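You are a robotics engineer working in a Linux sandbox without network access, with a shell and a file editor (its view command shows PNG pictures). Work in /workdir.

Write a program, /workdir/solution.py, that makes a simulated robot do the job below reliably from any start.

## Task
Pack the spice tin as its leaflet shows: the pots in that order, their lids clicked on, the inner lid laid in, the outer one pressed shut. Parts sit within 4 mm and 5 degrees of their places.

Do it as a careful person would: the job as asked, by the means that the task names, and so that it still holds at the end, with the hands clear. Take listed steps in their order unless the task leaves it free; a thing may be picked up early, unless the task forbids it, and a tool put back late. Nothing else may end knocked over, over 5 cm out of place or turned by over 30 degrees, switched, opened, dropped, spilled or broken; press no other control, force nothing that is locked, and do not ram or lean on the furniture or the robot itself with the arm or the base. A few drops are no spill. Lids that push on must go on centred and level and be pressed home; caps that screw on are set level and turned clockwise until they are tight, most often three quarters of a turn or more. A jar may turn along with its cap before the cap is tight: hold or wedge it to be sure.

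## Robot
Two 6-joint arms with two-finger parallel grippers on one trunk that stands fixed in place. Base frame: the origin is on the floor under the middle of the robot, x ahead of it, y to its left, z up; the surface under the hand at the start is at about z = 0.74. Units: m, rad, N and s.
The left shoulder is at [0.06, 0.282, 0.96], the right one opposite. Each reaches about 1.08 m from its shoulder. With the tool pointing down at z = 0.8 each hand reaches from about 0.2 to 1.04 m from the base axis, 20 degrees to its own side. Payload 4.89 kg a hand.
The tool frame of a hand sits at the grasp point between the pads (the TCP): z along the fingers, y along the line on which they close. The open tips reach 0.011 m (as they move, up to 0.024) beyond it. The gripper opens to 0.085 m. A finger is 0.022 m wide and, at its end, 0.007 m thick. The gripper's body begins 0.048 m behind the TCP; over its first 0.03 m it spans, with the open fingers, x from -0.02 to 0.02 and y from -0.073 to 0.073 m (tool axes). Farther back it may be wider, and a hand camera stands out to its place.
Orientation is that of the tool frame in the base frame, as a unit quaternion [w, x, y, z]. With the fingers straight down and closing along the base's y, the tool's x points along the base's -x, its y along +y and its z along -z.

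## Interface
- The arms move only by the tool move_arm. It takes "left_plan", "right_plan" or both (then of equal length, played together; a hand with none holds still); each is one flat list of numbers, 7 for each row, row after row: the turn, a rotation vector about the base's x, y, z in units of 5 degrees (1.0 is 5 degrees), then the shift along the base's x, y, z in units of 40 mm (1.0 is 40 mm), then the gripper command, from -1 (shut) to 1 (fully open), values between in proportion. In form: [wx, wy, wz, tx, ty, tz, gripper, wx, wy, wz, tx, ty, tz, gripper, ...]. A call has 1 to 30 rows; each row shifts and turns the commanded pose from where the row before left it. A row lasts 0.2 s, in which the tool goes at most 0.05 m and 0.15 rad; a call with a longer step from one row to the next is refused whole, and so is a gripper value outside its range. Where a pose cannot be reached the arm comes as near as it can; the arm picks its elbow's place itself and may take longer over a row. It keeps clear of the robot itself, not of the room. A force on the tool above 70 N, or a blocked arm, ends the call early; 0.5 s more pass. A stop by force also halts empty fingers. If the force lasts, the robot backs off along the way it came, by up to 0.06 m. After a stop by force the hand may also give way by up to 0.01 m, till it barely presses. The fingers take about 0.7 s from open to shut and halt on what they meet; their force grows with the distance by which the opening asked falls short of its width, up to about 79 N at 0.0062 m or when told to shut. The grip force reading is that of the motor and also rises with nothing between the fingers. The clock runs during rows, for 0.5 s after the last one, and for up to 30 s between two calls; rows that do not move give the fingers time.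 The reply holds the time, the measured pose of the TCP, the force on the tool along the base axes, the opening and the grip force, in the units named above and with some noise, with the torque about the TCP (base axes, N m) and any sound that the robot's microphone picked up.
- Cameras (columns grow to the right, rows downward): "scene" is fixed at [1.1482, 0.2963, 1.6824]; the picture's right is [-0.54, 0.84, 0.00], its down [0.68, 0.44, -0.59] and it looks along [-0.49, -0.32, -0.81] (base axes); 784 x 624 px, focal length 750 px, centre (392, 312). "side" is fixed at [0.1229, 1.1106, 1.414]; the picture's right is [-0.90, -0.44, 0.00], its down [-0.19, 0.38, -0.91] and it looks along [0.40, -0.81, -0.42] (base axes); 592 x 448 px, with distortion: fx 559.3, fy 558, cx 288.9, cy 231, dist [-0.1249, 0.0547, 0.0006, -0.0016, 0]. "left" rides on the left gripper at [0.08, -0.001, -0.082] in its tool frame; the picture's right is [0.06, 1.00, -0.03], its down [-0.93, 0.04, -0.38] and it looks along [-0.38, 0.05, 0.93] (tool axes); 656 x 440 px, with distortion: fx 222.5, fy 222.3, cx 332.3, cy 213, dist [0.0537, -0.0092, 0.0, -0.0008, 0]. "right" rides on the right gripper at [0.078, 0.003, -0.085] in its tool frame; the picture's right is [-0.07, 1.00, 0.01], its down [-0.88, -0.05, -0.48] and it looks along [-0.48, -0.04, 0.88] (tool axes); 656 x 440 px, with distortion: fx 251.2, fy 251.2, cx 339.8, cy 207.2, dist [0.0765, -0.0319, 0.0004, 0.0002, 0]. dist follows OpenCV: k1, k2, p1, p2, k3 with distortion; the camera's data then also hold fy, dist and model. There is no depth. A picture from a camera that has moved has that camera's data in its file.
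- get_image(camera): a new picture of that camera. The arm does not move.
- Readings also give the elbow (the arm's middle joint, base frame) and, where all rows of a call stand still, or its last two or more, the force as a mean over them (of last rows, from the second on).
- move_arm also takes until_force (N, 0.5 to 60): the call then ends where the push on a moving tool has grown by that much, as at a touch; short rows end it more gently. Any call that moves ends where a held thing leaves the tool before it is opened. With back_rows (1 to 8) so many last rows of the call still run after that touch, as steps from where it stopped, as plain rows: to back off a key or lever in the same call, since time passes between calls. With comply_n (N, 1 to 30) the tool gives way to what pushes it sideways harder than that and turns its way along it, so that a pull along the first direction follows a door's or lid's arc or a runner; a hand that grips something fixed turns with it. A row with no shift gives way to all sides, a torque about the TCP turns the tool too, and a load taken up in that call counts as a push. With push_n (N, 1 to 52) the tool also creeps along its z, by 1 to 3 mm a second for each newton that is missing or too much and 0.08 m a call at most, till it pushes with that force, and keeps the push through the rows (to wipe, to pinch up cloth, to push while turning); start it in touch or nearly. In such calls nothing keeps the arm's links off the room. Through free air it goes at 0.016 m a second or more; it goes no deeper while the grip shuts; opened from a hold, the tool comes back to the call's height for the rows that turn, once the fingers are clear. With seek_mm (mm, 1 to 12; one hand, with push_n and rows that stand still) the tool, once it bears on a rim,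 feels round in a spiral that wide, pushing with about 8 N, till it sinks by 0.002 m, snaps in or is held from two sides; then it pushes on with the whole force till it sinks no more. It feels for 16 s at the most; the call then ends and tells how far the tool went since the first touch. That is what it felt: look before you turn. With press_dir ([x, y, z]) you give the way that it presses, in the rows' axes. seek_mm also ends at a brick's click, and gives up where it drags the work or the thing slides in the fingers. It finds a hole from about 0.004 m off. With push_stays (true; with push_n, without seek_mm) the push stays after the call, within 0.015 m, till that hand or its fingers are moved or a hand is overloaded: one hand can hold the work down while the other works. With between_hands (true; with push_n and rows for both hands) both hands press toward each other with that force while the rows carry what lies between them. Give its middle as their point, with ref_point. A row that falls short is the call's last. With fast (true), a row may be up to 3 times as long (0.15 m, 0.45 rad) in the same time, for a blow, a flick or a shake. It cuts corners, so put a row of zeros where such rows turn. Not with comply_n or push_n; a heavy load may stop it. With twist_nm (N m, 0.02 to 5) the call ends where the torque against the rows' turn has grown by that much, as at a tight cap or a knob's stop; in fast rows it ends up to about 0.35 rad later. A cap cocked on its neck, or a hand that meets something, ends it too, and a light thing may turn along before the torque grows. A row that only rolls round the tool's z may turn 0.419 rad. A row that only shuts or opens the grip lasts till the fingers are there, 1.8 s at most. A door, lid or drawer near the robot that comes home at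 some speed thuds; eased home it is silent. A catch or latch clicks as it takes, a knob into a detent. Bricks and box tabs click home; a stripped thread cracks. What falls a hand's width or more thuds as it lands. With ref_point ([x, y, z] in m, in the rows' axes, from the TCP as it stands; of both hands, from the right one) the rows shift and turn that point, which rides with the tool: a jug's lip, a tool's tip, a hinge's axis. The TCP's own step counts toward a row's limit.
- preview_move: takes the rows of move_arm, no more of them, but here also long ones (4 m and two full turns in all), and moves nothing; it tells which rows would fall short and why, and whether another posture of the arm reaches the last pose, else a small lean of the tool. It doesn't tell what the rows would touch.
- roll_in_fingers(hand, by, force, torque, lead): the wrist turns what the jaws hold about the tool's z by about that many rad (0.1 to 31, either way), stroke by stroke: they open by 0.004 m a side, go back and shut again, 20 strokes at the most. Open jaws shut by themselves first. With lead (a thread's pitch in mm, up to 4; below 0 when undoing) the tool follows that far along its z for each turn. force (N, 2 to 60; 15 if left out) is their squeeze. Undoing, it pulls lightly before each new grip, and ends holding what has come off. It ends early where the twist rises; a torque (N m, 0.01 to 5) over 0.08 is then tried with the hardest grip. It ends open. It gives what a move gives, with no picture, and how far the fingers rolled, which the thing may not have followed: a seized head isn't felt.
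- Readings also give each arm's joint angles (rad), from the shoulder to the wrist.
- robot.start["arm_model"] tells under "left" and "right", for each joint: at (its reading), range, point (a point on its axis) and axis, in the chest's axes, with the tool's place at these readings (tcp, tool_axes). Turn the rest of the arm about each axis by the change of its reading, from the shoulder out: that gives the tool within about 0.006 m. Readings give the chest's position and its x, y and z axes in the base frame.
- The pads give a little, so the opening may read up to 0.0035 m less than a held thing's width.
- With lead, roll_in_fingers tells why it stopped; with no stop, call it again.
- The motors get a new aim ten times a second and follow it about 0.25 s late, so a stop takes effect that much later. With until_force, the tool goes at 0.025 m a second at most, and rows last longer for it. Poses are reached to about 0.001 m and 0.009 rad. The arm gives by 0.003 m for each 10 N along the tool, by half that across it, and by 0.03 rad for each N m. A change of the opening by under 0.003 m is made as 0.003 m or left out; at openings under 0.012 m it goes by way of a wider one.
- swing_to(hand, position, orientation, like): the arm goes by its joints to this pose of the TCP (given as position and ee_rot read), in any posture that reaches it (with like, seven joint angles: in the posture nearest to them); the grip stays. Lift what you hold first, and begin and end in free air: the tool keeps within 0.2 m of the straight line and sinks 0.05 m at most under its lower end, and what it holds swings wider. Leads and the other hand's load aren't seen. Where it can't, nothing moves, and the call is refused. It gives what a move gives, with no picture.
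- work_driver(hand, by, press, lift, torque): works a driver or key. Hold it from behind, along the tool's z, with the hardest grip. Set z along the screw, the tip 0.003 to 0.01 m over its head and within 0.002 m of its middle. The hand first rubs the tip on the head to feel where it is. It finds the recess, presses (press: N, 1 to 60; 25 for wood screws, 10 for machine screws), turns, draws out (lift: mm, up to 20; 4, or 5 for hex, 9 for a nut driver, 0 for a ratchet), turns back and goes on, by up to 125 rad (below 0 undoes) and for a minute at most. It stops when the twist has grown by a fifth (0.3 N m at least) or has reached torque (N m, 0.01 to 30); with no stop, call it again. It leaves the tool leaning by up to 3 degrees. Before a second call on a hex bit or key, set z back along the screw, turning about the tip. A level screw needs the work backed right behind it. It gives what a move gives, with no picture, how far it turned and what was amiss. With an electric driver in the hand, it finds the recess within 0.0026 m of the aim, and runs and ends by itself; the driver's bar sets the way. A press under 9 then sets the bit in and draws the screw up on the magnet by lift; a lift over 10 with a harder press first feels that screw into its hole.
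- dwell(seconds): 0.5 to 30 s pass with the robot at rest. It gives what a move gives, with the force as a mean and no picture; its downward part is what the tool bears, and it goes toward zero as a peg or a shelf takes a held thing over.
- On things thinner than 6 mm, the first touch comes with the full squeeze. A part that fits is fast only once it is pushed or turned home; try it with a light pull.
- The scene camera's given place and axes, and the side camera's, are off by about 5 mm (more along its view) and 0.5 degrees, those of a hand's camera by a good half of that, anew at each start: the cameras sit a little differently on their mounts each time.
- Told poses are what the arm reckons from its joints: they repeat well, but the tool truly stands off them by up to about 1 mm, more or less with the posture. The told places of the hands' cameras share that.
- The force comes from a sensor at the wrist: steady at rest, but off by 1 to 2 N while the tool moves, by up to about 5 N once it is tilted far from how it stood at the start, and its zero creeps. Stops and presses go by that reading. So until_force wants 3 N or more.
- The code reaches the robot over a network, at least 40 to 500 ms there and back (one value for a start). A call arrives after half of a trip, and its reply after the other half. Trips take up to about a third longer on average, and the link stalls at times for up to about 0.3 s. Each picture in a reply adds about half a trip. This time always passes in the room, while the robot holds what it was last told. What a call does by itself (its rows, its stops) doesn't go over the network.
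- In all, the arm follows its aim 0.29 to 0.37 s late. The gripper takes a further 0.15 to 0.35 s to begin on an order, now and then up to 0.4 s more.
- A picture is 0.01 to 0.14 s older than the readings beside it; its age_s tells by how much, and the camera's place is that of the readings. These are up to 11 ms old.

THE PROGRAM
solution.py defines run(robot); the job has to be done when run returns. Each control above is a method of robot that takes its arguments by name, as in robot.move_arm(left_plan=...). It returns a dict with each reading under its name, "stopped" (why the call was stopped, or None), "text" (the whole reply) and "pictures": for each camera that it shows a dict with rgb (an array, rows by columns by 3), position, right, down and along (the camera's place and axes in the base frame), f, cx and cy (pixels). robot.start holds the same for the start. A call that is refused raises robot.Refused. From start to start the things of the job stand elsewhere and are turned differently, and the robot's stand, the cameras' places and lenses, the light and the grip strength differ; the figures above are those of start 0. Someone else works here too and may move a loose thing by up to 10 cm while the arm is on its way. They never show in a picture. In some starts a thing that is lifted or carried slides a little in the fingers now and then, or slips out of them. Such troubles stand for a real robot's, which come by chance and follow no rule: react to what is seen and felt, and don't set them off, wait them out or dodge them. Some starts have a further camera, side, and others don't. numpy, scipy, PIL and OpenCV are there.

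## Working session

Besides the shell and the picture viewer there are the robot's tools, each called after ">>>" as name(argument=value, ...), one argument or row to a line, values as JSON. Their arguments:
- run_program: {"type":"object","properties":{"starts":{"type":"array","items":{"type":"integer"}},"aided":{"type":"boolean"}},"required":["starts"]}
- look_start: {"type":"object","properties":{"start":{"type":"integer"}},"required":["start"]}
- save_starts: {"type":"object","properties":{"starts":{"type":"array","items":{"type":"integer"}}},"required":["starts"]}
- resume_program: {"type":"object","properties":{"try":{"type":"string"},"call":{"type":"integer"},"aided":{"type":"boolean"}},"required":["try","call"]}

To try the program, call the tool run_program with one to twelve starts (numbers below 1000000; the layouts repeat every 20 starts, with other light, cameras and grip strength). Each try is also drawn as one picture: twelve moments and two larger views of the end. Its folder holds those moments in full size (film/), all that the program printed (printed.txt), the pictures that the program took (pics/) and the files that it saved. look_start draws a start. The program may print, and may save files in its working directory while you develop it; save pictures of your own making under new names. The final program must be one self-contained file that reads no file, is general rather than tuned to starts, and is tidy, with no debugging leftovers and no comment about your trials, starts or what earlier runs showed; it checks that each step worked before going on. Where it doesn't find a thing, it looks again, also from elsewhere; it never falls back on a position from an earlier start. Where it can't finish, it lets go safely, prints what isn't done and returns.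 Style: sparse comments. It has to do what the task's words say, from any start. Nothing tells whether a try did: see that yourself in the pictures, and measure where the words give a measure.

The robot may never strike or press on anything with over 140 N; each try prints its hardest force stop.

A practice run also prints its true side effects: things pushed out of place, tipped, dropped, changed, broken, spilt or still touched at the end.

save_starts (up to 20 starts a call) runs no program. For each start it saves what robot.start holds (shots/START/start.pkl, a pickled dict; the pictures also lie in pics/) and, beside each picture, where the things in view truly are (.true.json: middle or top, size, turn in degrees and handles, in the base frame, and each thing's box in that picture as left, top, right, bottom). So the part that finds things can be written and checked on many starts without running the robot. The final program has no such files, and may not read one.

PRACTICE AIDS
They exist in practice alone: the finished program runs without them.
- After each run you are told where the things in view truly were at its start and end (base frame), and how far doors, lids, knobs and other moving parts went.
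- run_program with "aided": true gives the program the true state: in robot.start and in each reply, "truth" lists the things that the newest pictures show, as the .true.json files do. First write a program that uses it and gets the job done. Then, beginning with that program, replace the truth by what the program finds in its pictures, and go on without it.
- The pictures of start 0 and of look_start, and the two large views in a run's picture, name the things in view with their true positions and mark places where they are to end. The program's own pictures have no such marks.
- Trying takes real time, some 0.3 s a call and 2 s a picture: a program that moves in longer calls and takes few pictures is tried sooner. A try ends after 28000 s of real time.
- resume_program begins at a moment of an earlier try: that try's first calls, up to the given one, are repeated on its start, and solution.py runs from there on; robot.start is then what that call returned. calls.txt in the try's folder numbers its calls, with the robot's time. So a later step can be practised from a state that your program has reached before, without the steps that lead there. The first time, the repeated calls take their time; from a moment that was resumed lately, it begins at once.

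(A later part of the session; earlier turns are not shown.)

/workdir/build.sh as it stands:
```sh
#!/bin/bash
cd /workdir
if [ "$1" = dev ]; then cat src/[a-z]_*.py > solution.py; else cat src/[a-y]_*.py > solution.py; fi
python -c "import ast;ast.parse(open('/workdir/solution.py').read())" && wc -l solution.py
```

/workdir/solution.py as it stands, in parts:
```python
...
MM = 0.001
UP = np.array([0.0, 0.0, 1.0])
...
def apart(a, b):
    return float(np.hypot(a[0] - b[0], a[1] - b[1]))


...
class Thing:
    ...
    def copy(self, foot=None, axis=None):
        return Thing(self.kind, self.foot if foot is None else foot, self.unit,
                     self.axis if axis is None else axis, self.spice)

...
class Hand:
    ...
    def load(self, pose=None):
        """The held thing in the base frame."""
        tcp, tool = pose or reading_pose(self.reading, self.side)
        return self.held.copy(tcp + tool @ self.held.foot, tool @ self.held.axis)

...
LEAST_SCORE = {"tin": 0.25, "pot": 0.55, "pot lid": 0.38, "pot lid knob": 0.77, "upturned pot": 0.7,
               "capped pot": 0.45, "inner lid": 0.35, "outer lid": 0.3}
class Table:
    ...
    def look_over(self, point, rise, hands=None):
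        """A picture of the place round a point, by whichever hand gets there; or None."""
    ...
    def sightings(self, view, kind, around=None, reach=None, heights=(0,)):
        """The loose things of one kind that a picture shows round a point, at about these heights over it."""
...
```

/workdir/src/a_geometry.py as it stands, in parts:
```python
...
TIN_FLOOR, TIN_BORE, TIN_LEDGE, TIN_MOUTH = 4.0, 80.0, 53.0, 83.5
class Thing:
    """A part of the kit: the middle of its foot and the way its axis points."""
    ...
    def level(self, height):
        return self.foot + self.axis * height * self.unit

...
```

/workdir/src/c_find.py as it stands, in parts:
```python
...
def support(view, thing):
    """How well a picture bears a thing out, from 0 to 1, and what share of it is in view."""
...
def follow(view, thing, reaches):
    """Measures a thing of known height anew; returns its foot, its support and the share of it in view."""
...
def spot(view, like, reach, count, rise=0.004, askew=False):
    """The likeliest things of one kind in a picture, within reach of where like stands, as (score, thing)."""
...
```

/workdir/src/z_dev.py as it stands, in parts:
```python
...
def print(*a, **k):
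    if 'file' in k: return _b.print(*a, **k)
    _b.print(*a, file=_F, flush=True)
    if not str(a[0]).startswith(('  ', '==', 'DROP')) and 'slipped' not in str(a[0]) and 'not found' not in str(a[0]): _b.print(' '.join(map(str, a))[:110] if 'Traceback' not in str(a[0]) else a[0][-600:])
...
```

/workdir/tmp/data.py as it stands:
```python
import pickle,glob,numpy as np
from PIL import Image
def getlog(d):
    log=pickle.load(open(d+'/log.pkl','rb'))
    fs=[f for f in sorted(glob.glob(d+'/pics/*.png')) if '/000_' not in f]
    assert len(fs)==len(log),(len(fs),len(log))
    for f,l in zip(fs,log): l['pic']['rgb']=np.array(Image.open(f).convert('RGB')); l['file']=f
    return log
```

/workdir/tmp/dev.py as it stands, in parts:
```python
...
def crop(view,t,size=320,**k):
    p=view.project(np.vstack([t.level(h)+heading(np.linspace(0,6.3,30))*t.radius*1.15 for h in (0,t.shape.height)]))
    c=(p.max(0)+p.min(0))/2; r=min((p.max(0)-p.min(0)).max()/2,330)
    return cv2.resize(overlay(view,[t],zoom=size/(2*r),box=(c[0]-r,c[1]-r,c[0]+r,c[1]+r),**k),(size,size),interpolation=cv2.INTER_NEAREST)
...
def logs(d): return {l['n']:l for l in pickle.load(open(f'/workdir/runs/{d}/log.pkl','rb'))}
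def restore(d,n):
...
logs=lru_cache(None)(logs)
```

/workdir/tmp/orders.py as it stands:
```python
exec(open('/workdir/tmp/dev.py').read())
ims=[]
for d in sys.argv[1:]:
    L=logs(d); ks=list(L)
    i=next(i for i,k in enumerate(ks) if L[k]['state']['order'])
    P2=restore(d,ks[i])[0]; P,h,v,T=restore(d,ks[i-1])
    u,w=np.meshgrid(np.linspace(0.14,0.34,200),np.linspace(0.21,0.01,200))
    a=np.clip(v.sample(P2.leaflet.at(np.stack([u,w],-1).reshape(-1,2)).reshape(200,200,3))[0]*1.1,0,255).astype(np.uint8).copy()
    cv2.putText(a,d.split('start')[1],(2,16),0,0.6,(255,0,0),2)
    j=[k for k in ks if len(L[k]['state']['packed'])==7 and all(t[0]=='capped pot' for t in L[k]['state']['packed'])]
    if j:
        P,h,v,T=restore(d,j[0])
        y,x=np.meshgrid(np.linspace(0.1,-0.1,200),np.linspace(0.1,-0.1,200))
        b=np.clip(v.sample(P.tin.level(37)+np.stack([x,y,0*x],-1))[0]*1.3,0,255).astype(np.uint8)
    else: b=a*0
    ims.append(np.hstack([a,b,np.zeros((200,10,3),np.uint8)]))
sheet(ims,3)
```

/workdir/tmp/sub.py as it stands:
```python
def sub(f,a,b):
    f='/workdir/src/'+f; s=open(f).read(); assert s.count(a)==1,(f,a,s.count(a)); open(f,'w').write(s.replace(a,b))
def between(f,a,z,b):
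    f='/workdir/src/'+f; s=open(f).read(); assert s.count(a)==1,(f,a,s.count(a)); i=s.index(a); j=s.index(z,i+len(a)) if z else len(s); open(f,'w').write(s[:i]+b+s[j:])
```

View /workdir/runs/020_start101/film.png

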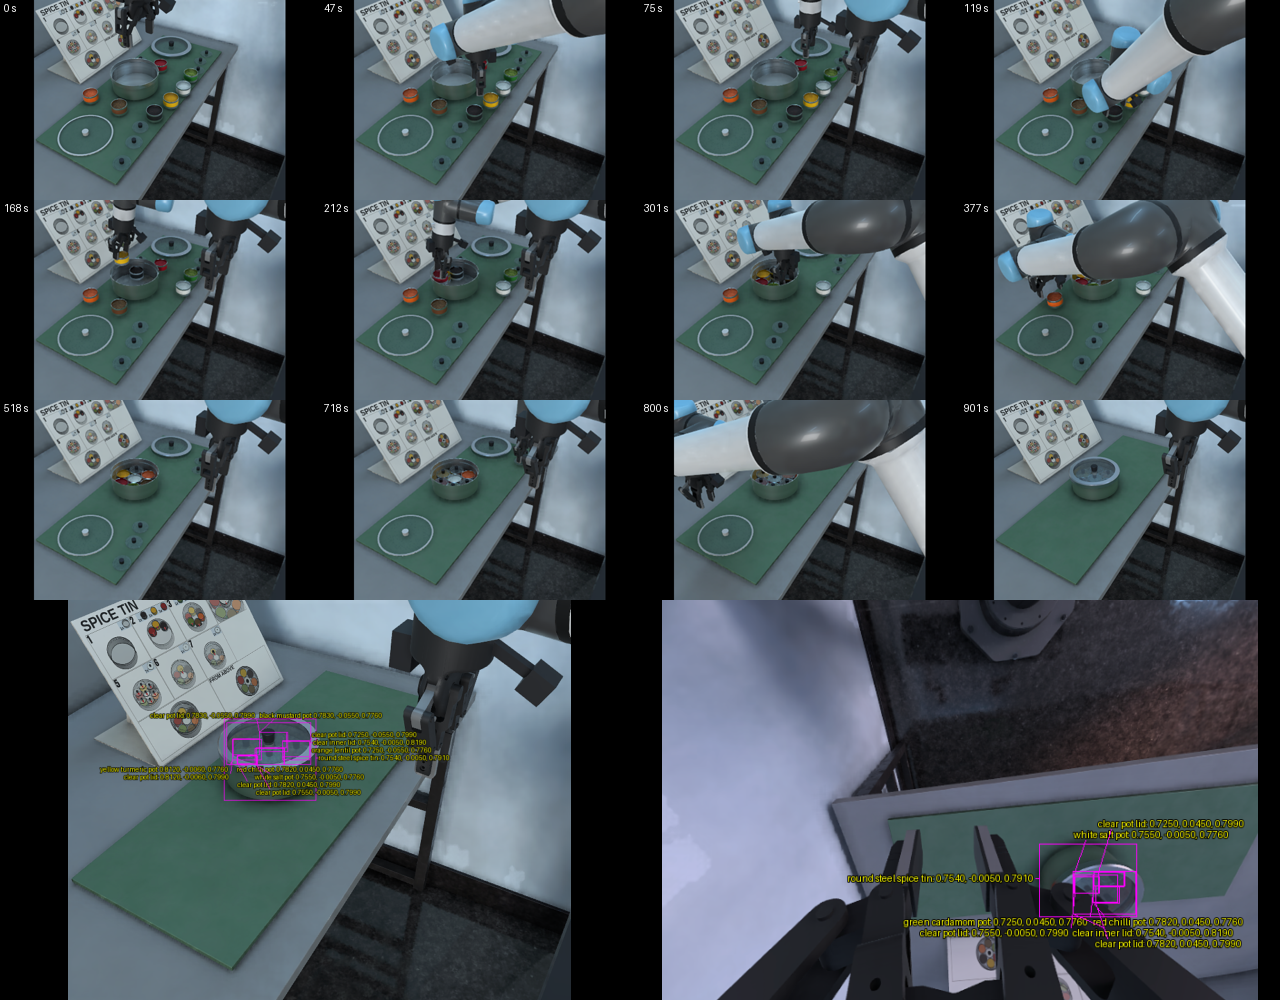

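```bash
cd /workdir && python tmp/orders.py 020_start101 020_start107 020_start108 && cp tmp/a.png tmp/c.png; cat > tmp/t8.py <<'E'
exec(open('/workdir/tmp/dev.py').read())
ims=[]
for s in range(100,110):
    d=f'020_start{s}'
    n1=int([l for l in open(f'/workdir/runs/{d}/dev.txt') if l.startswith('  lid')][0].split()[1])
    for n in [n for n in logs(d) if n1-5<=n<=n1]:
        P,h,v,T=restore(d,n); lid=Thing('inner lid',P.tin.level(TIN_LEDGE),P.unit)
        sp=spot(v,lid,0.06,3,askew=True)
        print(s,n,np.array(support(v,lid)),np.array(follow(v,lid,(2,1,1))[1]),[(round(float(a),2),(t.foot-lid.foot)*1e3) for a,t in sp[:2]])
        if s==101: ims.append(crop(v,lid,410))
a=np.array(Image.open('/workdir/tmp/c.png'))
Image.fromarray(np.vstack([a,np.hstack(ims)])).save('/workdir/tmp/b.png')
E
python tmp/t8.py
```

```text
100 393 [0.58 0.88] 0.4898742942321198 [(0.66, array([-0.04,  0.26, -0.5 ])), (0.25, array([  2.03, -18.62,   8.89]))]
101 445 [0.42 0.93] 0.5130156085744773 [(0.26, array([-0.28,  0.57, 11.98])), (0.16, array([-13.82,  34.37, -13.06]))]
101 447 [0.36 1.  ] 0.43692157517921143 [(0.19, array([ -2.98, -15.52,  11.28])), (0.1, array([ -5.06, -51.48, -23.07]))]
101 449 [0.42 0.81] 0.631821675034665 [(0.13, array([ -9.43, -46.99,  -9.46])), (0.15, array([-2.21, -5.86, 14.1 ]))]
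102 412 [0.47 0.8 ] 0.6914179493336862 [(0.75, array([ 0.65,  0.3 , -1.54])), (0.12, array([-12.94,   4.09,   4.9 ]))]
103 441 [0.45 0.79] 0.801719422020519 [(0.75, array([ 0.46, -0.15,  0.52])), (0.28, array([-1.14, -9.7 , 12.59]))]
104 415 [0.49 0.79] 0.6103758787775223 [(0.74, array([ 0.47,  0.36, -0.97])), (0.16, array([  0.16, -37.82,  -8.39]))]
105 410 [0.64 0.73] 0.7379102108280167 [(0.71, array([ 0.07, -0.18,  0.48])), (0.72, array([ 0.34, -0.17,  0.51]))]
106 426 [0.58 0.76] 0.5537682015201433 [(0.59, array([-0.18, -0.  , -0.97])), (0.12, array([-19.3 , -21.07,   3.03]))]
107 427 [0.43 0.94] 0.6347065620434759 [(0.66, array([ 0.16, -0.53, -0.06])), (0.1, array([-8.94, 62.27,  0.83]))]
108 427 [0.3  0.67] 0.6611488369007886 [(0.59, array([ 0.55,  0.73, -1.28])), (0.16, array([ -3.17, -13.26, -23.88]))]
109 426 [0.55 0.78] 0.7687004753240786 [(0.72, array([-0.45,  0.1 , -0.59])), (0.3, array([-0.39,  0.73, 10.03]))]
```

View /workdir/tmp/b.png

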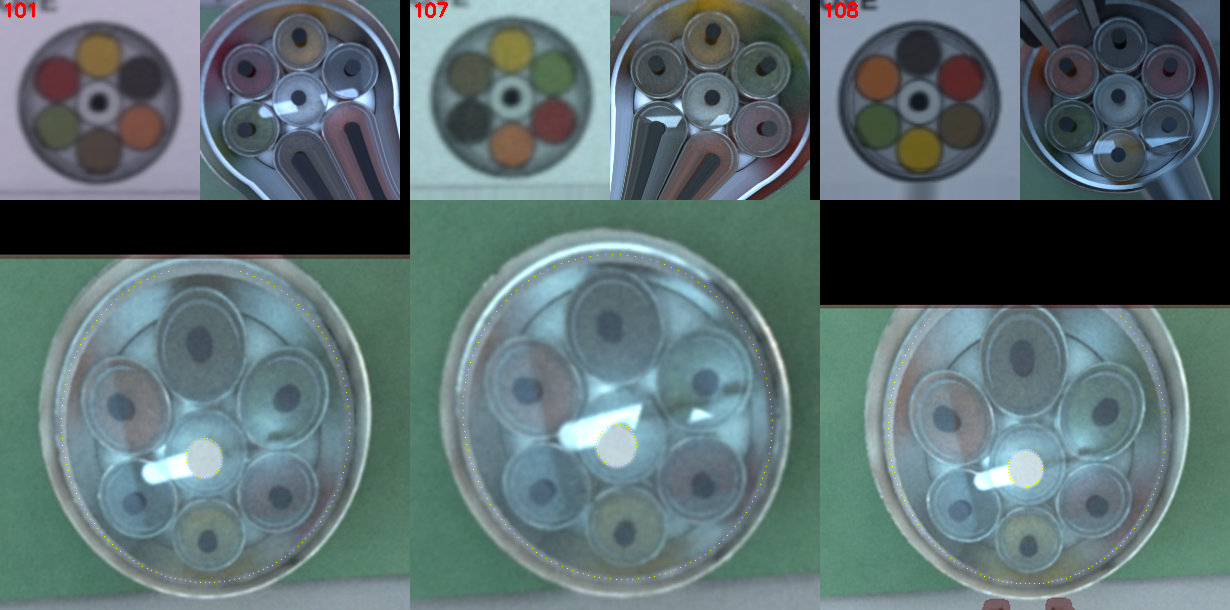

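```bash
cd /workdir && cat > tmp/e.py <<'E'
exec(open('/workdir/tmp/sub.py').read())
between('g_pack.py','''        seen = lid
''','''            self.loose.append(seen)''','''        seen = None
        for rise in (0.06, 0.1, 0.03):
            view = self.look_over(seat, rise, [hand] + self.hands)
            if view is None:
                continue
            foot, score, _ = follow(view, lid.copy(seat, UP), (2, 1, 1))
            if not seen and score > LEAST_SCORE[lid.kind]:
                seen = lid.copy(foot, UP)
            seen = next(iter(self.sightings(view, lid.kind, seat, 0.06)), seen)
            if seen and max(apart(seen.foot, seat), seen.foot[2] - seat[2]) < 4 * MM and seen.tilt < 4:
                self.fitted.append(seen)
                return
        if seen:
''')
E
python tmp/e.py; ./build.sh; grep -n "truth\|open(\|DEV\|_DROP" solution.py; grep -n "#" solution.py | grep -v -- "-----" | cut -c1-130
```

```text
1635 solution.py
45:# The kit's proportions in mm, heights from a part's foot. Its scale is measured at each start.
46:# A circle shows as a bright "line", or as the outline of a "light", "dark" or "dim" cylinder from low to high.
465:# Heights on a pot's wall: the foot, the label's two edges and the rim, and then some where it is plain.
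528:# Places on the sheet in sheet widths, from the middle of its lower edge: across, up, radius.
777:        # A carry that has begun may use up some of the reserve that it was planned with.
871:                # The clear plate cannot be made out against the tin.
1138:    # ---- planning
1200:    # ---- taking
1237:            # Lids are gripped just over their plates, which are felt for.
1281:    # ---- righting a pot that has fallen over
1354:    # ---- putting
1448:            # Under load the arm gives outward as well as upward.
1491:    # ---- the steps
```

>>> run_program(
  starts=[210,211,212,213,214,215,216,217,218,219],
)

```text
start 210: the program ran to its end; ended at 809 s after 486 calls; force stops 0; side effects: none; picture: runs/021_start210/film.png
truly, at the start (base frame, m): round steel spice tin middle [0.857, 0.074, 0.794], turned 88.0 degrees; black mustard pot middle [0.777, 0.206, 0.775], turned -158.0 degrees; red chilli pot middle [0.665, 0.074, 0.775], turned 37.0 degrees; orange lentil pot middle [0.71, -0.084, 0.775], turned 86.0 degrees; green cardamom pot middle [0.699, 0.005, 0.775], turned -63.0 degrees; yellow turmeric pot middle [0.679, 0.148, 0.775], turned -16.0 degrees; brown cumin pot middle [0.83, -0.126, 0.775], turned -173.0 degrees; white salt pot middle [0.862, 0.234, 0.775], turned 0.0 degrees; clear inner lid middle [0.823, 0.382, 0.766], turned 116.0 degrees; clear pot lid middle [0.927, -0.11, 0.768], turned 120.0 degrees; clear pot lid middle [0.634, 0.24, 0.768], turned 116.0 degrees; clear pot lid middle [0.683, -0.16, 0.768], turned -76.0 degrees; clear pot lid middle [0.653, 0.311, 0.768], turned -57.0 degrees; clear pot lid middle [0.725, -0.256, 0.768], turned -155.0 degrees; clear pot lid middle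 [0.647, 0.398, 0.768], turned 27.0 degrees; clear pot lid middle [0.712, -0.343, 0.768], turned -149.0 degrees
truly, at the end (base frame, m): round steel spice tin middle [0.858, 0.074, 0.794], turned 88.0 degrees; black mustard pot middle [0.886, 0.123, 0.779], turned -81.0 degrees; red chilli pot middle [0.914, 0.074, 0.779], turned 98.0 degrees; orange lentil pot middle [0.886, 0.024, 0.779], turned 55.0 degrees; green cardamom pot middle [0.829, 0.024, 0.779], turned -154.0 degrees; yellow turmeric pot middle [0.801, 0.073, 0.779], turned -1.0 degrees; brown cumin pot middle [0.829, 0.124, 0.779], turned -22.0 degrees; white salt pot middle [0.856, 0.075, 0.779], turned 16.0 degrees; clear inner lid middle [0.857, 0.076, 0.822], turned 101.0 degrees; clear pot lid middle [0.914, 0.074, 0.802], turned 118.0 degrees; clear pot lid middle [0.886, 0.123, 0.802], turned 144.0 degrees; clear pot lid middle [0.886, 0.024, 0.802], turned -106.0 degrees; clear pot lid middle [0.829, 0.124, 0.802], turned 31.0 degrees; clear pot lid middle [0.801, 0.073, 0.802], turned -5.0 degrees; clear pot lid middle [0.856, 0.075, 0.802], turned -18.0 degrees; clear pot lid middle [0.829, 0.024, 0.802], turned 45.0 degrees
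packing pot 7: the fingers missed the white pot
The tin is packed and shut.

start 211: the program ran to its end; ended at 775 s after 438 calls; force stops 0; side effects: none; picture: runs/021_start211/film.png
truly, at the start (base frame, m): round steel spice tin middle [0.776, 0.015, 0.782], turned 79.0 degrees; black mustard pot middle [0.626, 0.048, 0.765], turned 39.0 degrees; brown cumin pot middle [0.747, 0.147, 0.765], turned 69.0 degrees; yellow turmeric pot middle [0.616, -0.032, 0.765], turned 55.0 degrees; red chilli pot middle [0.632, -0.107, 0.765], turned -6.0 degrees; green cardamom pot middle [0.621, 0.12, 0.765], turned 93.0 degrees; orange lentil pot middle [0.885, 0.181, 0.765], turned -47.0 degrees; white salt pot middle [0.76, -0.155, 0.765], turned 158.0 degrees; clear inner lid middle [0.797, 0.296, 0.755], turned -8.0 degrees; clear pot lid middle [0.846, -0.156, 0.758], turned -88.0 degrees; clear pot lid middle [0.604, 0.207, 0.758], turned 152.0 degrees; clear pot lid middle [0.62, -0.208, 0.758], turned 104.0 degrees; clear pot lid middle [0.594, 0.29, 0.758], turned 118.0 degrees; clear pot lid middle [0.634, -0.279, 0.758], turned -163.0 degrees; clear pot lid middle [0.622, 0.367, 0.758], turned 125.0 degrees; clear pot lid middle [0.654, -0.372, 0.758], turned 176.0 degrees
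truly, at the end (base frame, m): round steel spice tin middle [0.777, 0.015, 0.782], turned 79.0 degrees; black mustard pot middle [0.804, 0.062, 0.768], turned 145.0 degrees; brown cumin pot middle [0.831, 0.014, 0.768], turned 111.0 degrees; yellow turmeric pot middle [0.804, -0.032, 0.768], turned 25.0 degrees; red chilli pot middle [0.749, -0.031, 0.768], turned -139.0 degrees; green cardamom pot middle [0.724, 0.015, 0.768], turned -72.0 degrees; orange lentil pot middle [0.749, 0.061, 0.768], turned 75.0 degrees; white salt pot middle [0.778, 0.016, 0.768], turned 156.0 degrees; clear inner lid middle [0.778, 0.015, 0.808], turned -23.0 degrees; clear pot lid middle [0.804, -0.032, 0.789], turned -163.0 degrees; clear pot lid middle [0.831, 0.014, 0.789], turned 152.0 degrees; clear pot lid middle [0.724, 0.015, 0.789], turned -104.0 degrees; clear pot lid middle [0.804, 0.062, 0.789], turned 164.0 degrees; clear pot lid middle [0.749, -0.031, 0.789], turned 92.0 degrees; clear pot lid middle [0.749, 0.061, 0.789], turned -22.0 degrees; clear pot lid middle [0.778, 0.016, 0.789], turned 161.0 degrees
The tin is packed and shut.

start 212: the program ran to its end; ended at 824 s after 471 calls; force stops 0; side effects: none; picture: runs/021_start212/film.png
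truly, at the start (base frame, m): round steel spice tin middle [0.658, -0.059, 0.788], turned 78.0 degrees; yellow turmeric pot middle [0.482, 0.009, 0.77], turned -56.0 degrees; green cardamom pot middle [0.62, 0.068, 0.77], turned 116.0 degrees; black mustard pot middle [0.493, 0.078, 0.77], turned -152.0 degrees; red chilli pot middle [0.482, -0.146, 0.77], turned 117.0 degrees; brown cumin pot middle [0.594, -0.214, 0.77], turned 84.0 degrees; orange lentil pot middle [0.443, -0.059, 0.77], turned -128.0 degrees; white salt pot middle [0.705, 0.077, 0.77], turned -42.0 degrees; clear inner lid middle [0.663, 0.263, 0.761], turned 144.0 degrees; clear pot lid middle [0.675, -0.195, 0.763], turned 63.0 degrees; clear pot lid middle [0.505, 0.15, 0.763], turned 96.0 degrees; clear pot lid middle [0.462, -0.264, 0.763], turned 124.0 degrees; clear pot lid middle [0.502, 0.235, 0.763], turned 88.0 degrees; clear pot lid middle [0.429, -0.343, 0.763], turned -127.0 degrees; clear pot lid middle [0.527, 0.334, 0.763], turned -41.0 degrees; clear pot lid middle [0.434, -0.407, 0.763], turned -3.0 degrees
truly, at the end (base frame, m): round steel spice tin middle [0.659, -0.059, 0.788], turned 78.0 degrees; yellow turmeric pot middle [0.686, -0.011, 0.774], turned -25.0 degrees; green cardamom pot middle [0.713, -0.058, 0.774], turned 176.0 degrees; black mustard pot middle [0.685, -0.106, 0.774], turned -152.0 degrees; red chilli pot middle [0.63, -0.106, 0.774], turned -17.0 degrees; brown cumin pot middle [0.603, -0.059, 0.774], turned -110.0 degrees; orange lentil pot middle [0.631, -0.012, 0.774], turned -41.0 degrees; white salt pot middle [0.658, -0.06, 0.774], turned -72.0 degrees; clear inner lid middle [0.659, -0.058, 0.815], turned 115.0 degrees; clear pot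 lid middle [0.685, -0.106, 0.796], turned -71.0 degrees; clear pot lid middle [0.713, -0.058, 0.796], turned 98.0 degrees; clear pot lid middle [0.603, -0.059, 0.796], turned -71.0 degrees; clear pot lid middle [0.686, -0.011, 0.796], turned 134.0 degrees; clear pot lid middle [0.63, -0.106, 0.796], turned 159.0 degrees; clear pot lid middle [0.631, -0.012, 0.796], turned 140.0 degrees; clear pot lid middle [0.658, -0.06, 0.796], turned 41.0 degrees
clicking the lid onto pot 7: the fingers missed the pot lid
pressing the outer lid shut: the outer lid slipped out of the fingers
The tin is packed and shut.

start 213: the program ran to its end; ended at 914 s after 525 calls; force stops 0; side effects: none; picture: runs/021_start213/film.png
truly, at the start (base frame, m): round steel spice tin middle [0.824, -0.018, 0.794], turned 102.0 degrees; green cardamom pot middle [0.592, 0.081, 0.771], turned -82.0 degrees; brown cumin pot middle [0.767, 0.14, 0.775], turned 160.0 degrees; black mustard pot middle [0.626, 0.008, 0.775], turned -128.0 degrees; yellow turmeric pot middle [0.873, 0.146, 0.775], turned 8.0 degrees; red chilli pot middle [0.658, -0.167, 0.775], turned 92.0 degrees; orange lentil pot middle [0.646, -0.079, 0.775], turned 129.0 degrees; white salt pot middle [0.78, -0.202, 0.775], turned -22.0 degrees; clear inner lid middle [0.798, 0.285, 0.765], turned -75.0 degrees; clear pot lid middle [0.862, -0.169, 0.767], turned -112.0 degrees; clear pot lid middle [0.657, 0.154, 0.767], turned -79.0 degrees; clear pot lid middle [0.643, -0.263, 0.767], turned -95.0 degrees; clear pot lid middle [0.657, 0.242, 0.767], turned 41.0 degrees; clear pot lid middle [0.675, -0.325, 0.767], turned -117.0 degrees; clear pot lid middle [0.632, 0.323, 0.767], turned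 -17.0 degrees; clear pot lid middle [0.651, -0.412, 0.767], turned -6.0 degrees
truly, at the end (base frame, m): round steel spice tin middle [0.825, -0.017, 0.794], turned 102.0 degrees; green cardamom pot middle [0.854, 0.033, 0.779], turned 11.0 degrees; brown cumin pot middle [0.883, -0.017, 0.779], turned 174.0 degrees; black mustard pot middle [0.853, -0.068, 0.779], turned -157.0 degrees; yellow turmeric pot middle [0.796, -0.069, 0.779], turned -99.0 degrees; red chilli pot middle [0.766, -0.017, 0.779], turned -105.0 degrees; orange lentil pot middle [0.795, 0.033, 0.779], turned -129.0 degrees; white salt pot middle [0.825, -0.018, 0.779], turned -6.0 degrees; clear inner lid middle [0.825, -0.018, 0.822], turned -91.0 degrees; clear pot lid middle [0.853, -0.068, 0.802], turned -127.0 degrees; clear pot lid middle [0.883, -0.017, 0.802], turned -63.0 degrees; clear pot lid middle [0.766, -0.017, 0.802], turned 70.0 degrees; clear pot lid middle [0.854, 0.033, 0.802], turned 86.0 degrees; clear pot lid middle [0.796, -0.069, 0.802], turned 137.0 degrees; clear pot lid middle [0.795, 0.033, 0.802], turned 133.0 degrees; clear pot lid middle [0.825, -0.018, 0.802], turned 83.0 degrees
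clicking the lid onto pot 5: the fingers missed the pot lid
The tin is packed and shut.

start 214: the program ran to its end; ended at 811 s after 459 calls; force stops 0; side effects: none; picture: runs/021_start214/film.png
truly, at the start (base frame, m): round steel spice tin middle [0.628, -0.096, 0.79], turned -111.0 degrees; yellow turmeric pot middle [0.665, 0.09, 0.772], turned 18.0 degrees; red chilli pot middle [0.73, 0.078, 0.772], turned 37.0 degrees; brown cumin pot middle [0.589, -0.243, 0.772], turned 164.0 degrees; black mustard pot middle [0.517, 0.004, 0.772], turned -49.0 degrees; orange lentil pot middle [0.522, 0.073, 0.772], turned -149.0 degrees; green cardamom pot middle [0.496, -0.08, 0.772], turned 178.0 degrees; white salt pot middle [0.474, -0.168, 0.772], turned 99.0 degrees; clear inner lid middle [0.712, 0.211, 0.763], turned -2.0 degrees; clear pot lid middle [0.697, -0.27, 0.765], turned -84.0 degrees; clear pot lid middle [0.515, 0.151, 0.765], turned 20.0 degrees; clear pot lid middle [0.478, -0.247, 0.765], turned 3.0 degrees; clear pot lid middle [0.535, 0.251, 0.765], turned 85.0 degrees; clear pot lid middle [0.473, -0.333, 0.765], turned 134.0 degrees; clear pot lid middle [0.578, 0.306, 0.765], turned 134.0 degrees; clear pot lid middle [0.439, -0.423, 0.765], turned -133.0 degrees
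truly, at the end (base frame, m): round steel spice tin middle [0.629, -0.096, 0.79], turned -111.0 degrees; yellow turmeric pot middle [0.656, -0.049, 0.776], turned 47.0 degrees; red chilli pot middle [0.684, -0.096, 0.776], turned 7.0 degrees; brown cumin pot middle [0.657, -0.144, 0.776], turned 75.0 degrees; black mustard pot middle [0.601, -0.143, 0.776], turned -168.0 degrees; orange lentil pot middle [0.574, -0.095, 0.776], turned -14.0 degrees; green cardamom pot middle [0.602, -0.048, 0.776], turned -76.0 degrees; white salt pot middle [0.628, -0.096, 0.776], turned 99.0 degrees; clear inner lid middle [0.63, -0.097, 0.817], turned -18.0 degrees; clear pot lid middle [0.657, -0.144, 0.798], turned -144.0 degrees; clear pot lid middle [0.656, -0.049, 0.798], turned 81.0 degrees; clear pot lid middle [0.684, -0.096, 0.798], turned 18.0 degrees; clear pot lid middle [0.602, -0.048, 0.798], turned -112.0 degrees; clear pot lid middle [0.574, -0.095, 0.798], turned -60.0 degrees; clear pot lid middle [0.628, -0.096, 0.798], turned -91.0 degrees; clear pot lid middle [0.601, -0.143, 0.798], turned 136.0 degrees
clicking the lid onto pot 4: the pot lid slipped out of the fingers
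The tin is packed and shut.

start 215: the program ran to its end; ended at 806 s after 459 calls; force stops 0; side effects: none; picture: runs/021_start215/film.png
truly, at the start (base frame, m): round steel spice tin middle [0.768, -0.093, 0.783], turned 85.0 degrees; red chilli pot middle [0.627, -0.194, 0.763], turned 177.0 degrees; yellow turmeric pot middle [0.854, 0.068, 0.763], turned 40.0 degrees; black mustard pot middle [0.757, 0.043, 0.763], turned -68.0 degrees; orange lentil pot middle [0.73, -0.244, 0.763], turned 24.0 degrees; brown cumin pot middle [0.6, -0.119, 0.763], turned -126.0 degrees; green cardamom pot middle [0.642, 0.05, 0.763], turned -136.0 degrees; white salt pot middle [0.637, -0.058, 0.763], turned 119.0 degrees; clear inner lid middle [0.834, 0.201, 0.753], turned -131.0 degrees; clear pot lid middle [0.815, -0.284, 0.756], turned 153.0 degrees; clear pot lid middle [0.634, 0.129, 0.756], turned -171.0 degrees; clear pot lid middle [0.593, -0.301, 0.756], turned 141.0 degrees; clear pot lid middle [0.667, 0.196, 0.756], turned -16.0 degrees; clear pot lid middle [0.584, -0.384, 0.756], turned 84.0 degrees; clear pot lid middle [0.684, 0.277, 0.756], turned 10.0 degrees; clear pot lid middle [0.56, -0.449, 0.756], turned -33.0 degrees
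truly, at the end (base frame, m): round steel spice tin middle [0.769, -0.093, 0.782], turned 85.0 degrees; red chilli pot middle [0.799, -0.042, 0.768], turned -105.0 degrees; yellow turmeric pot middle [0.828, -0.093, 0.768], turned 11.0 degrees; black mustard pot middle [0.799, -0.144, 0.768], turned 141.0 degrees; orange lentil pot middle [0.739, -0.143, 0.768], turned -127.0 degrees; brown cumin pot middle [0.709, -0.093, 0.768], turned -156.0 degrees; green cardamom pot middle [0.739, -0.042, 0.768], turned -45.0 degrees; white salt pot middle [0.769, -0.093, 0.768], turned 135.0 degrees; clear inner lid middle [0.769, -0.093, 0.812], turned -161.0 degrees; clear pot lid middle [0.799, -0.144, 0.791], turned 108.0 degrees; clear pot lid middle [0.828, -0.093, 0.791], turned 174.0 degrees; clear pot lid middle [0.739, -0.042, 0.791], turned -114.0 degrees; clear pot lid middle [0.799, -0.042, 0.791], turned 44.0 degrees; clear pot lid middle [0.709, -0.093, 0.791], turned -95.0 degrees; clear pot lid middle [0.769, -0.093, 0.791], turned -80.0 degrees; clear pot lid middle [0.739, -0.143, 0.791], turned -123.0 degrees
The tin is packed and shut.

start 216: the program ran to its end; ended at 831 s after 449 calls; force stops 0; side effects: none; picture: runs/021_start216/film.png
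truly, at the start (base frame, m): round steel spice tin middle [0.813, -0.04, 0.782], turned 89.0 degrees; brown cumin pot middle [0.636, 0.095, 0.764], turned 159.0 degrees; yellow turmeric pot middle [0.785, 0.13, 0.764], turned 48.0 degrees; green cardamom pot middle [0.657, -0.164, 0.764], turned -12.0 degrees; red chilli pot middle [0.889, 0.132, 0.764], turned 80.0 degrees; orange lentil pot middle [0.65, -0.081, 0.764], turned -98.0 degrees; black mustard pot middle [0.635, 0.002, 0.764], turned 60.0 degrees; white salt pot middle [0.774, -0.186, 0.764], turned 170.0 degrees; clear inner lid middle [0.826, 0.307, 0.755], turned 179.0 degrees; clear pot lid middle [0.871, -0.206, 0.757], turned -111.0 degrees; clear pot lid middle [0.647, 0.164, 0.757], turned 95.0 degrees; clear pot lid middle [0.633, -0.232, 0.757], turned -31.0 degrees; clear pot lid middle [0.648, 0.251, 0.757], turned 58.0 degrees; clear pot lid middle [0.641, -0.296, 0.757], turned 57.0 degrees; clear pot lid middle [0.665, 0.356, 0.757], turned 135.0 degrees; clear pot lid middle [0.656, -0.368, 0.757], turned -131.0 degrees
truly, at the end (base frame, m): round steel spice tin middle [0.813, -0.04, 0.782], turned 89.0 degrees; brown cumin pot middle [0.841, 0.006, 0.768], turned -128.0 degrees; yellow turmeric pot middle [0.868, -0.04, 0.768], turned 17.0 degrees; green cardamom pot middle [0.841, -0.087, 0.768], turned -100.0 degrees; red chilli pot middle [0.786, -0.088, 0.768], turned -22.0 degrees; orange lentil pot middle [0.759, -0.04, 0.768], turned 70.0 degrees; black mustard pot middle [0.787, 0.006, 0.768], turned 151.0 degrees; white salt pot middle [0.814, -0.04, 0.768], turned 171.0 degrees; clear inner lid middle [0.813, -0.04, 0.809], turned 148.0 degrees; clear pot lid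 middle [0.841, -0.087, 0.789], turned -171.0 degrees; clear pot lid middle [0.868, -0.04, 0.789], turned 80.0 degrees; clear pot lid middle [0.759, -0.04, 0.789], turned 135.0 degrees; clear pot lid middle [0.841, 0.006, 0.789], turned 104.0 degrees; clear pot lid middle [0.786, -0.088, 0.789], turned -47.0 degrees; clear pot lid middle [0.787, 0.006, 0.789], turned -60.0 degrees; clear pot lid middle [0.814, -0.04, 0.789], turned -86.0 degrees
The tin is packed and shut.

start 217: the program ran to its end; ended at 785 s after 467 calls; force stops 0; side effects: none; picture: runs/021_start217/film.png
truly, at the start (base frame, m): round steel spice tin middle [0.669, 0.025, 0.782], turned 102.0 degrees; black mustard pot middle [0.649, -0.108, 0.763], turned -113.0 degrees; brown cumin pot middle [0.504, 0.127, 0.763], turned -112.0 degrees; orange lentil pot middle [0.739, 0.167, 0.763], turned -33.0 degrees; yellow turmeric pot middle [0.53, 0.048, 0.763], turned -118.0 degrees; red chilli pot middle [0.531, -0.104, 0.763], turned 13.0 degrees; green cardamom pot middle [0.514, -0.025, 0.763], turned 100.0 degrees; white salt pot middle [0.634, 0.158, 0.763], turned 144.0 degrees; clear inner lid middle [0.687, 0.319, 0.753], turned 131.0 degrees; clear pot lid middle [0.725, -0.107, 0.756], turned 178.0 degrees; clear pot lid middle [0.524, 0.237, 0.756], turned 148.0 degrees; clear pot lid middle [0.508, -0.195, 0.756], turned 92.0 degrees; clear pot lid middle [0.501, 0.329, 0.756], turned -12.0 degrees; clear pot lid middle [0.515, -0.274, 0.756], turned 67.0 degrees; clear pot lid middle [0.496, 0.41, 0.756], turned 73.0 degrees; clear pot lid middle [0.532, -0.352, 0.756], turned 58.0 degrees
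truly, at the end (base frame, m): round steel spice tin middle [0.67, 0.024, 0.782], turned 102.0 degrees; black mustard pot middle [0.698, 0.075, 0.767], turned -110.0 degrees; brown cumin pot middle [0.727, 0.025, 0.767], turned 168.0 degrees; orange lentil pot middle [0.699, -0.025, 0.767], turned -124.0 degrees; yellow turmeric pot middle [0.641, -0.025, 0.767], turned 153.0 degrees; red chilli pot middle [0.613, 0.025, 0.767], turned 175.0 degrees; green cardamom pot middle [0.641, 0.074, 0.767], turned -167.0 degrees; white salt pot middle [0.67, 0.025, 0.767], turned -173.0 degrees; clear inner lid middle [0.669, 0.025, 0.81], turned 116.0 degrees; clear pot lid middle [0.699, -0.025, 0.79], turned 178.0 degrees; clear pot lid middle [0.727, 0.025, 0.79], turned 135.0 degrees; clear pot lid middle [0.613, 0.025, 0.79], turned -115.0 degrees; clear pot lid middle [0.698, 0.075, 0.79], turned 34.0 degrees; clear pot lid middle [0.641, -0.025, 0.79], turned -36.0 degrees; clear pot lid middle [0.641, 0.074, 0.79], turned -136.0 degrees; clear pot lid middle [0.67, 0.025, 0.79], turned 134.0 degrees
packing pot 2: the brown pot slipped out of the fingers
packing pot 2: the brown pot slipped out of the fingers
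The tin is packed and shut.

start 218: the program ran to its end; ended at 970 s after 480 calls; force stops 0; side effects: none; picture: runs/021_start218/film.png
truly, at the start (base frame, m): round steel spice tin middle [0.747, 0.086, 0.79], turned 113.0 degrees; orange lentil pot middle [0.602, 0.087, 0.771], turned 25.0 degrees; black mustard pot middle [0.604, 0.017, 0.771], turned 37.0 degrees; red chilli pot middle [0.756, -0.07, 0.771], turned -97.0 degrees; brown cumin pot middle [0.57, 0.18, 0.771], turned -29.0 degrees; yellow turmeric pot middle [0.704, 0.262, 0.771], turned 124.0 degrees; green cardamom pot middle [0.82, 0.229, 0.771], turned -170.0 degrees; white salt pot middle [0.63, -0.048, 0.771], turned -57.0 degrees; clear inner lid middle [0.747, 0.388, 0.761], turned -131.0 degrees; clear pot lid middle [0.843, -0.098, 0.764], turned -149.0 degrees; clear pot lid middle [0.581, 0.271, 0.764], turned 51.0 degrees; clear pot lid middle [0.63, -0.134, 0.764], turned 118.0 degrees; clear pot lid middle [0.56, 0.339, 0.764], turned -148.0 degrees; clear pot lid middle [0.624, -0.256, 0.764], turned -50.0 degrees; clear pot lid middle [0.561, 0.442, 0.764], turned 32.0 degrees; clear pot lid middle [0.644, -0.347, 0.764], turned -163.0 degrees
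truly, at the end (base frame, m): round steel spice tin middle [0.75, 0.086, 0.79], turned 113.0 degrees; orange lentil pot middle [0.779, 0.136, 0.775], turned 101.0 degrees; black mustard pot middle [0.807, 0.085, 0.775], turned 81.0 degrees; red chilli pot middle [0.778, 0.037, 0.775], turned -108.0 degrees; brown cumin pot middle [0.721, 0.037, 0.775], turned -135.0 degrees; yellow turmeric pot middle [0.692, 0.086, 0.775], turned 130.0 degrees; green cardamom pot middle [0.72, 0.136, 0.775], turned -80.0 degrees; white salt pot middle [0.748, 0.086, 0.775], turned -40.0 degrees; clear inner lid middle [0.749, 0.086, 0.818], turned -150.0 degrees; clear pot lid middle [0.778, 0.037, 0.798], turned 146.0 degrees; clear pot lid middle [0.779, 0.136, 0.798], turned 109.0 degrees; clear pot lid middle [0.807, 0.085, 0.798], turned 134.0 degrees; clear pot lid middle [0.72, 0.136, 0.798], turned -45.0 degrees; clear pot lid middle [0.692, 0.086, 0.798], turned 115.0 degrees; clear pot lid middle [0.748, 0.086, 0.798], turned -42.0 degrees; clear pot lid middle [0.721, 0.037, 0.798], turned 16.0 degrees
clicking the lid onto pot 3: the fingers missed the pot lid
laying the inner lid in: the inner lid slipped out of the fingers
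The tin is packed and shut.

start 219: the program ran to its end; ended at 772 s after 440 calls; force stops 0; side effects: none; picture: runs/021_start219/film.png
truly, at the start (base frame, m): round steel spice tin middle [0.755, -0.046, 0.78], turned 108.0 degrees; orange lentil pot middle [0.69, -0.171, 0.763], turned 88.0 degrees; red chilli pot middle [0.575, -0.134, 0.763], turned -159.0 degrees; brown cumin pot middle [0.793, 0.123, 0.763], turned 76.0 degrees; yellow turmeric pot middle [0.582, -0.062, 0.763], turned -39.0 degrees; black mustard pot middle [0.566, 0.112, 0.763], turned 62.0 degrees; green cardamom pot middle [0.72, 0.148, 0.763], turned 180.0 degrees; white salt pot middle [0.567, 0.004, 0.763], turned 170.0 degrees; clear inner lid middle [0.744, 0.287, 0.753], turned 178.0 degrees; clear pot lid middle [0.81, -0.208, 0.755], turned 27.0 degrees; clear pot lid middle [0.583, 0.176, 0.755], turned 14.0 degrees; clear pot lid middle [0.59, -0.217, 0.755], turned 136.0 degrees; clear pot lid middle [0.57, 0.286, 0.755], turned 73.0 degrees; clear pot lid middle [0.571, -0.29, 0.755], turned 24.0 degrees; clear pot lid middle [0.6, 0.351, 0.755], turned -180.0 degrees; clear pot lid middle [0.566, -0.409, 0.755], turned 32.0 degrees
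truly, at the end (base frame, m): round steel spice tin middle [0.756, -0.045, 0.78], turned 108.0 degrees; orange lentil pot middle [0.782, 0.002, 0.766], turned 91.0 degrees; red chilli pot middle [0.81, -0.044, 0.766], turned 156.0 degrees; brown cumin pot middle [0.783, -0.093, 0.766], turned 32.0 degrees; yellow turmeric pot middle [0.728, -0.092, 0.766], turned 127.0 degrees; black mustard pot middle [0.7, -0.046, 0.766], turned -102.0 degrees; green cardamom pot middle [0.727, 0.003, 0.766], turned -43.0 degrees; white salt pot middle [0.754, -0.045, 0.766], turned 154.0 degrees; clear inner lid middle [0.755, -0.044, 0.807], turned 148.0 degrees; clear pot lid middle [0.783, -0.093, 0.788], turned -33.0 degrees; clear pot lid middle [0.782, 0.002, 0.788], turned 77.0 degrees; clear pot lid middle [0.81, -0.044, 0.788], turned 152.0 degrees; clear pot lid middle [0.727, 0.003, 0.788], turned -180.0 degrees; clear pot lid middle [0.7, -0.046, 0.788], turned -169.0 degrees; clear pot lid middle [0.754, -0.045, 0.788], turned 90.0 degrees; clear pot lid middle [0.728, -0.092, 0.788], turned -132.0 degrees
The tin is packed and shut.
```

```bash
cd /workdir && cp solution.py tmp/final_021.py && cat > tmp/ends.py <<'E'
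import sys,glob,json,numpy as np,cv2
from PIL import Image
ims=[]
for d in sorted(glob.glob(f'/workdir/runs/{sys.argv[1]}_*')):
    fs=sorted(glob.glob(d+'/pics/*.png'),key=lambda f:int(f.split('/')[-1].split('_')[0]))
    pick=[fs[-1]]
    if d.split('start')[1] in sys.argv[2:]: pick.append(max([f for f in fs[4:45]],key=lambda f:json.load(open(f[:-4]+'.json'))['along'][0]))
    for i,f in enumerate(pick):
        a=np.array(Image.open(f).convert('RGB'))[:290,140:520]
        a=cv2.resize(np.clip((a[::-1,::-1] if i else a)*1.3,0,255).astype(np.uint8),(320,244)); cv2.putText(a,d.split('start')[1],(3,20),0,0.7,(255,0,0),2); ims.append(a)
while len(ims)%4: ims.append(ims[0]*0)
Image.fromarray(np.vstack([np.hstack(ims[i:i+4]) for i in range(0,len(ims),4)])).save('/workdir/tmp/ends.png')
E
python tmp/ends.py 021 211
```

```text
(no output)
```

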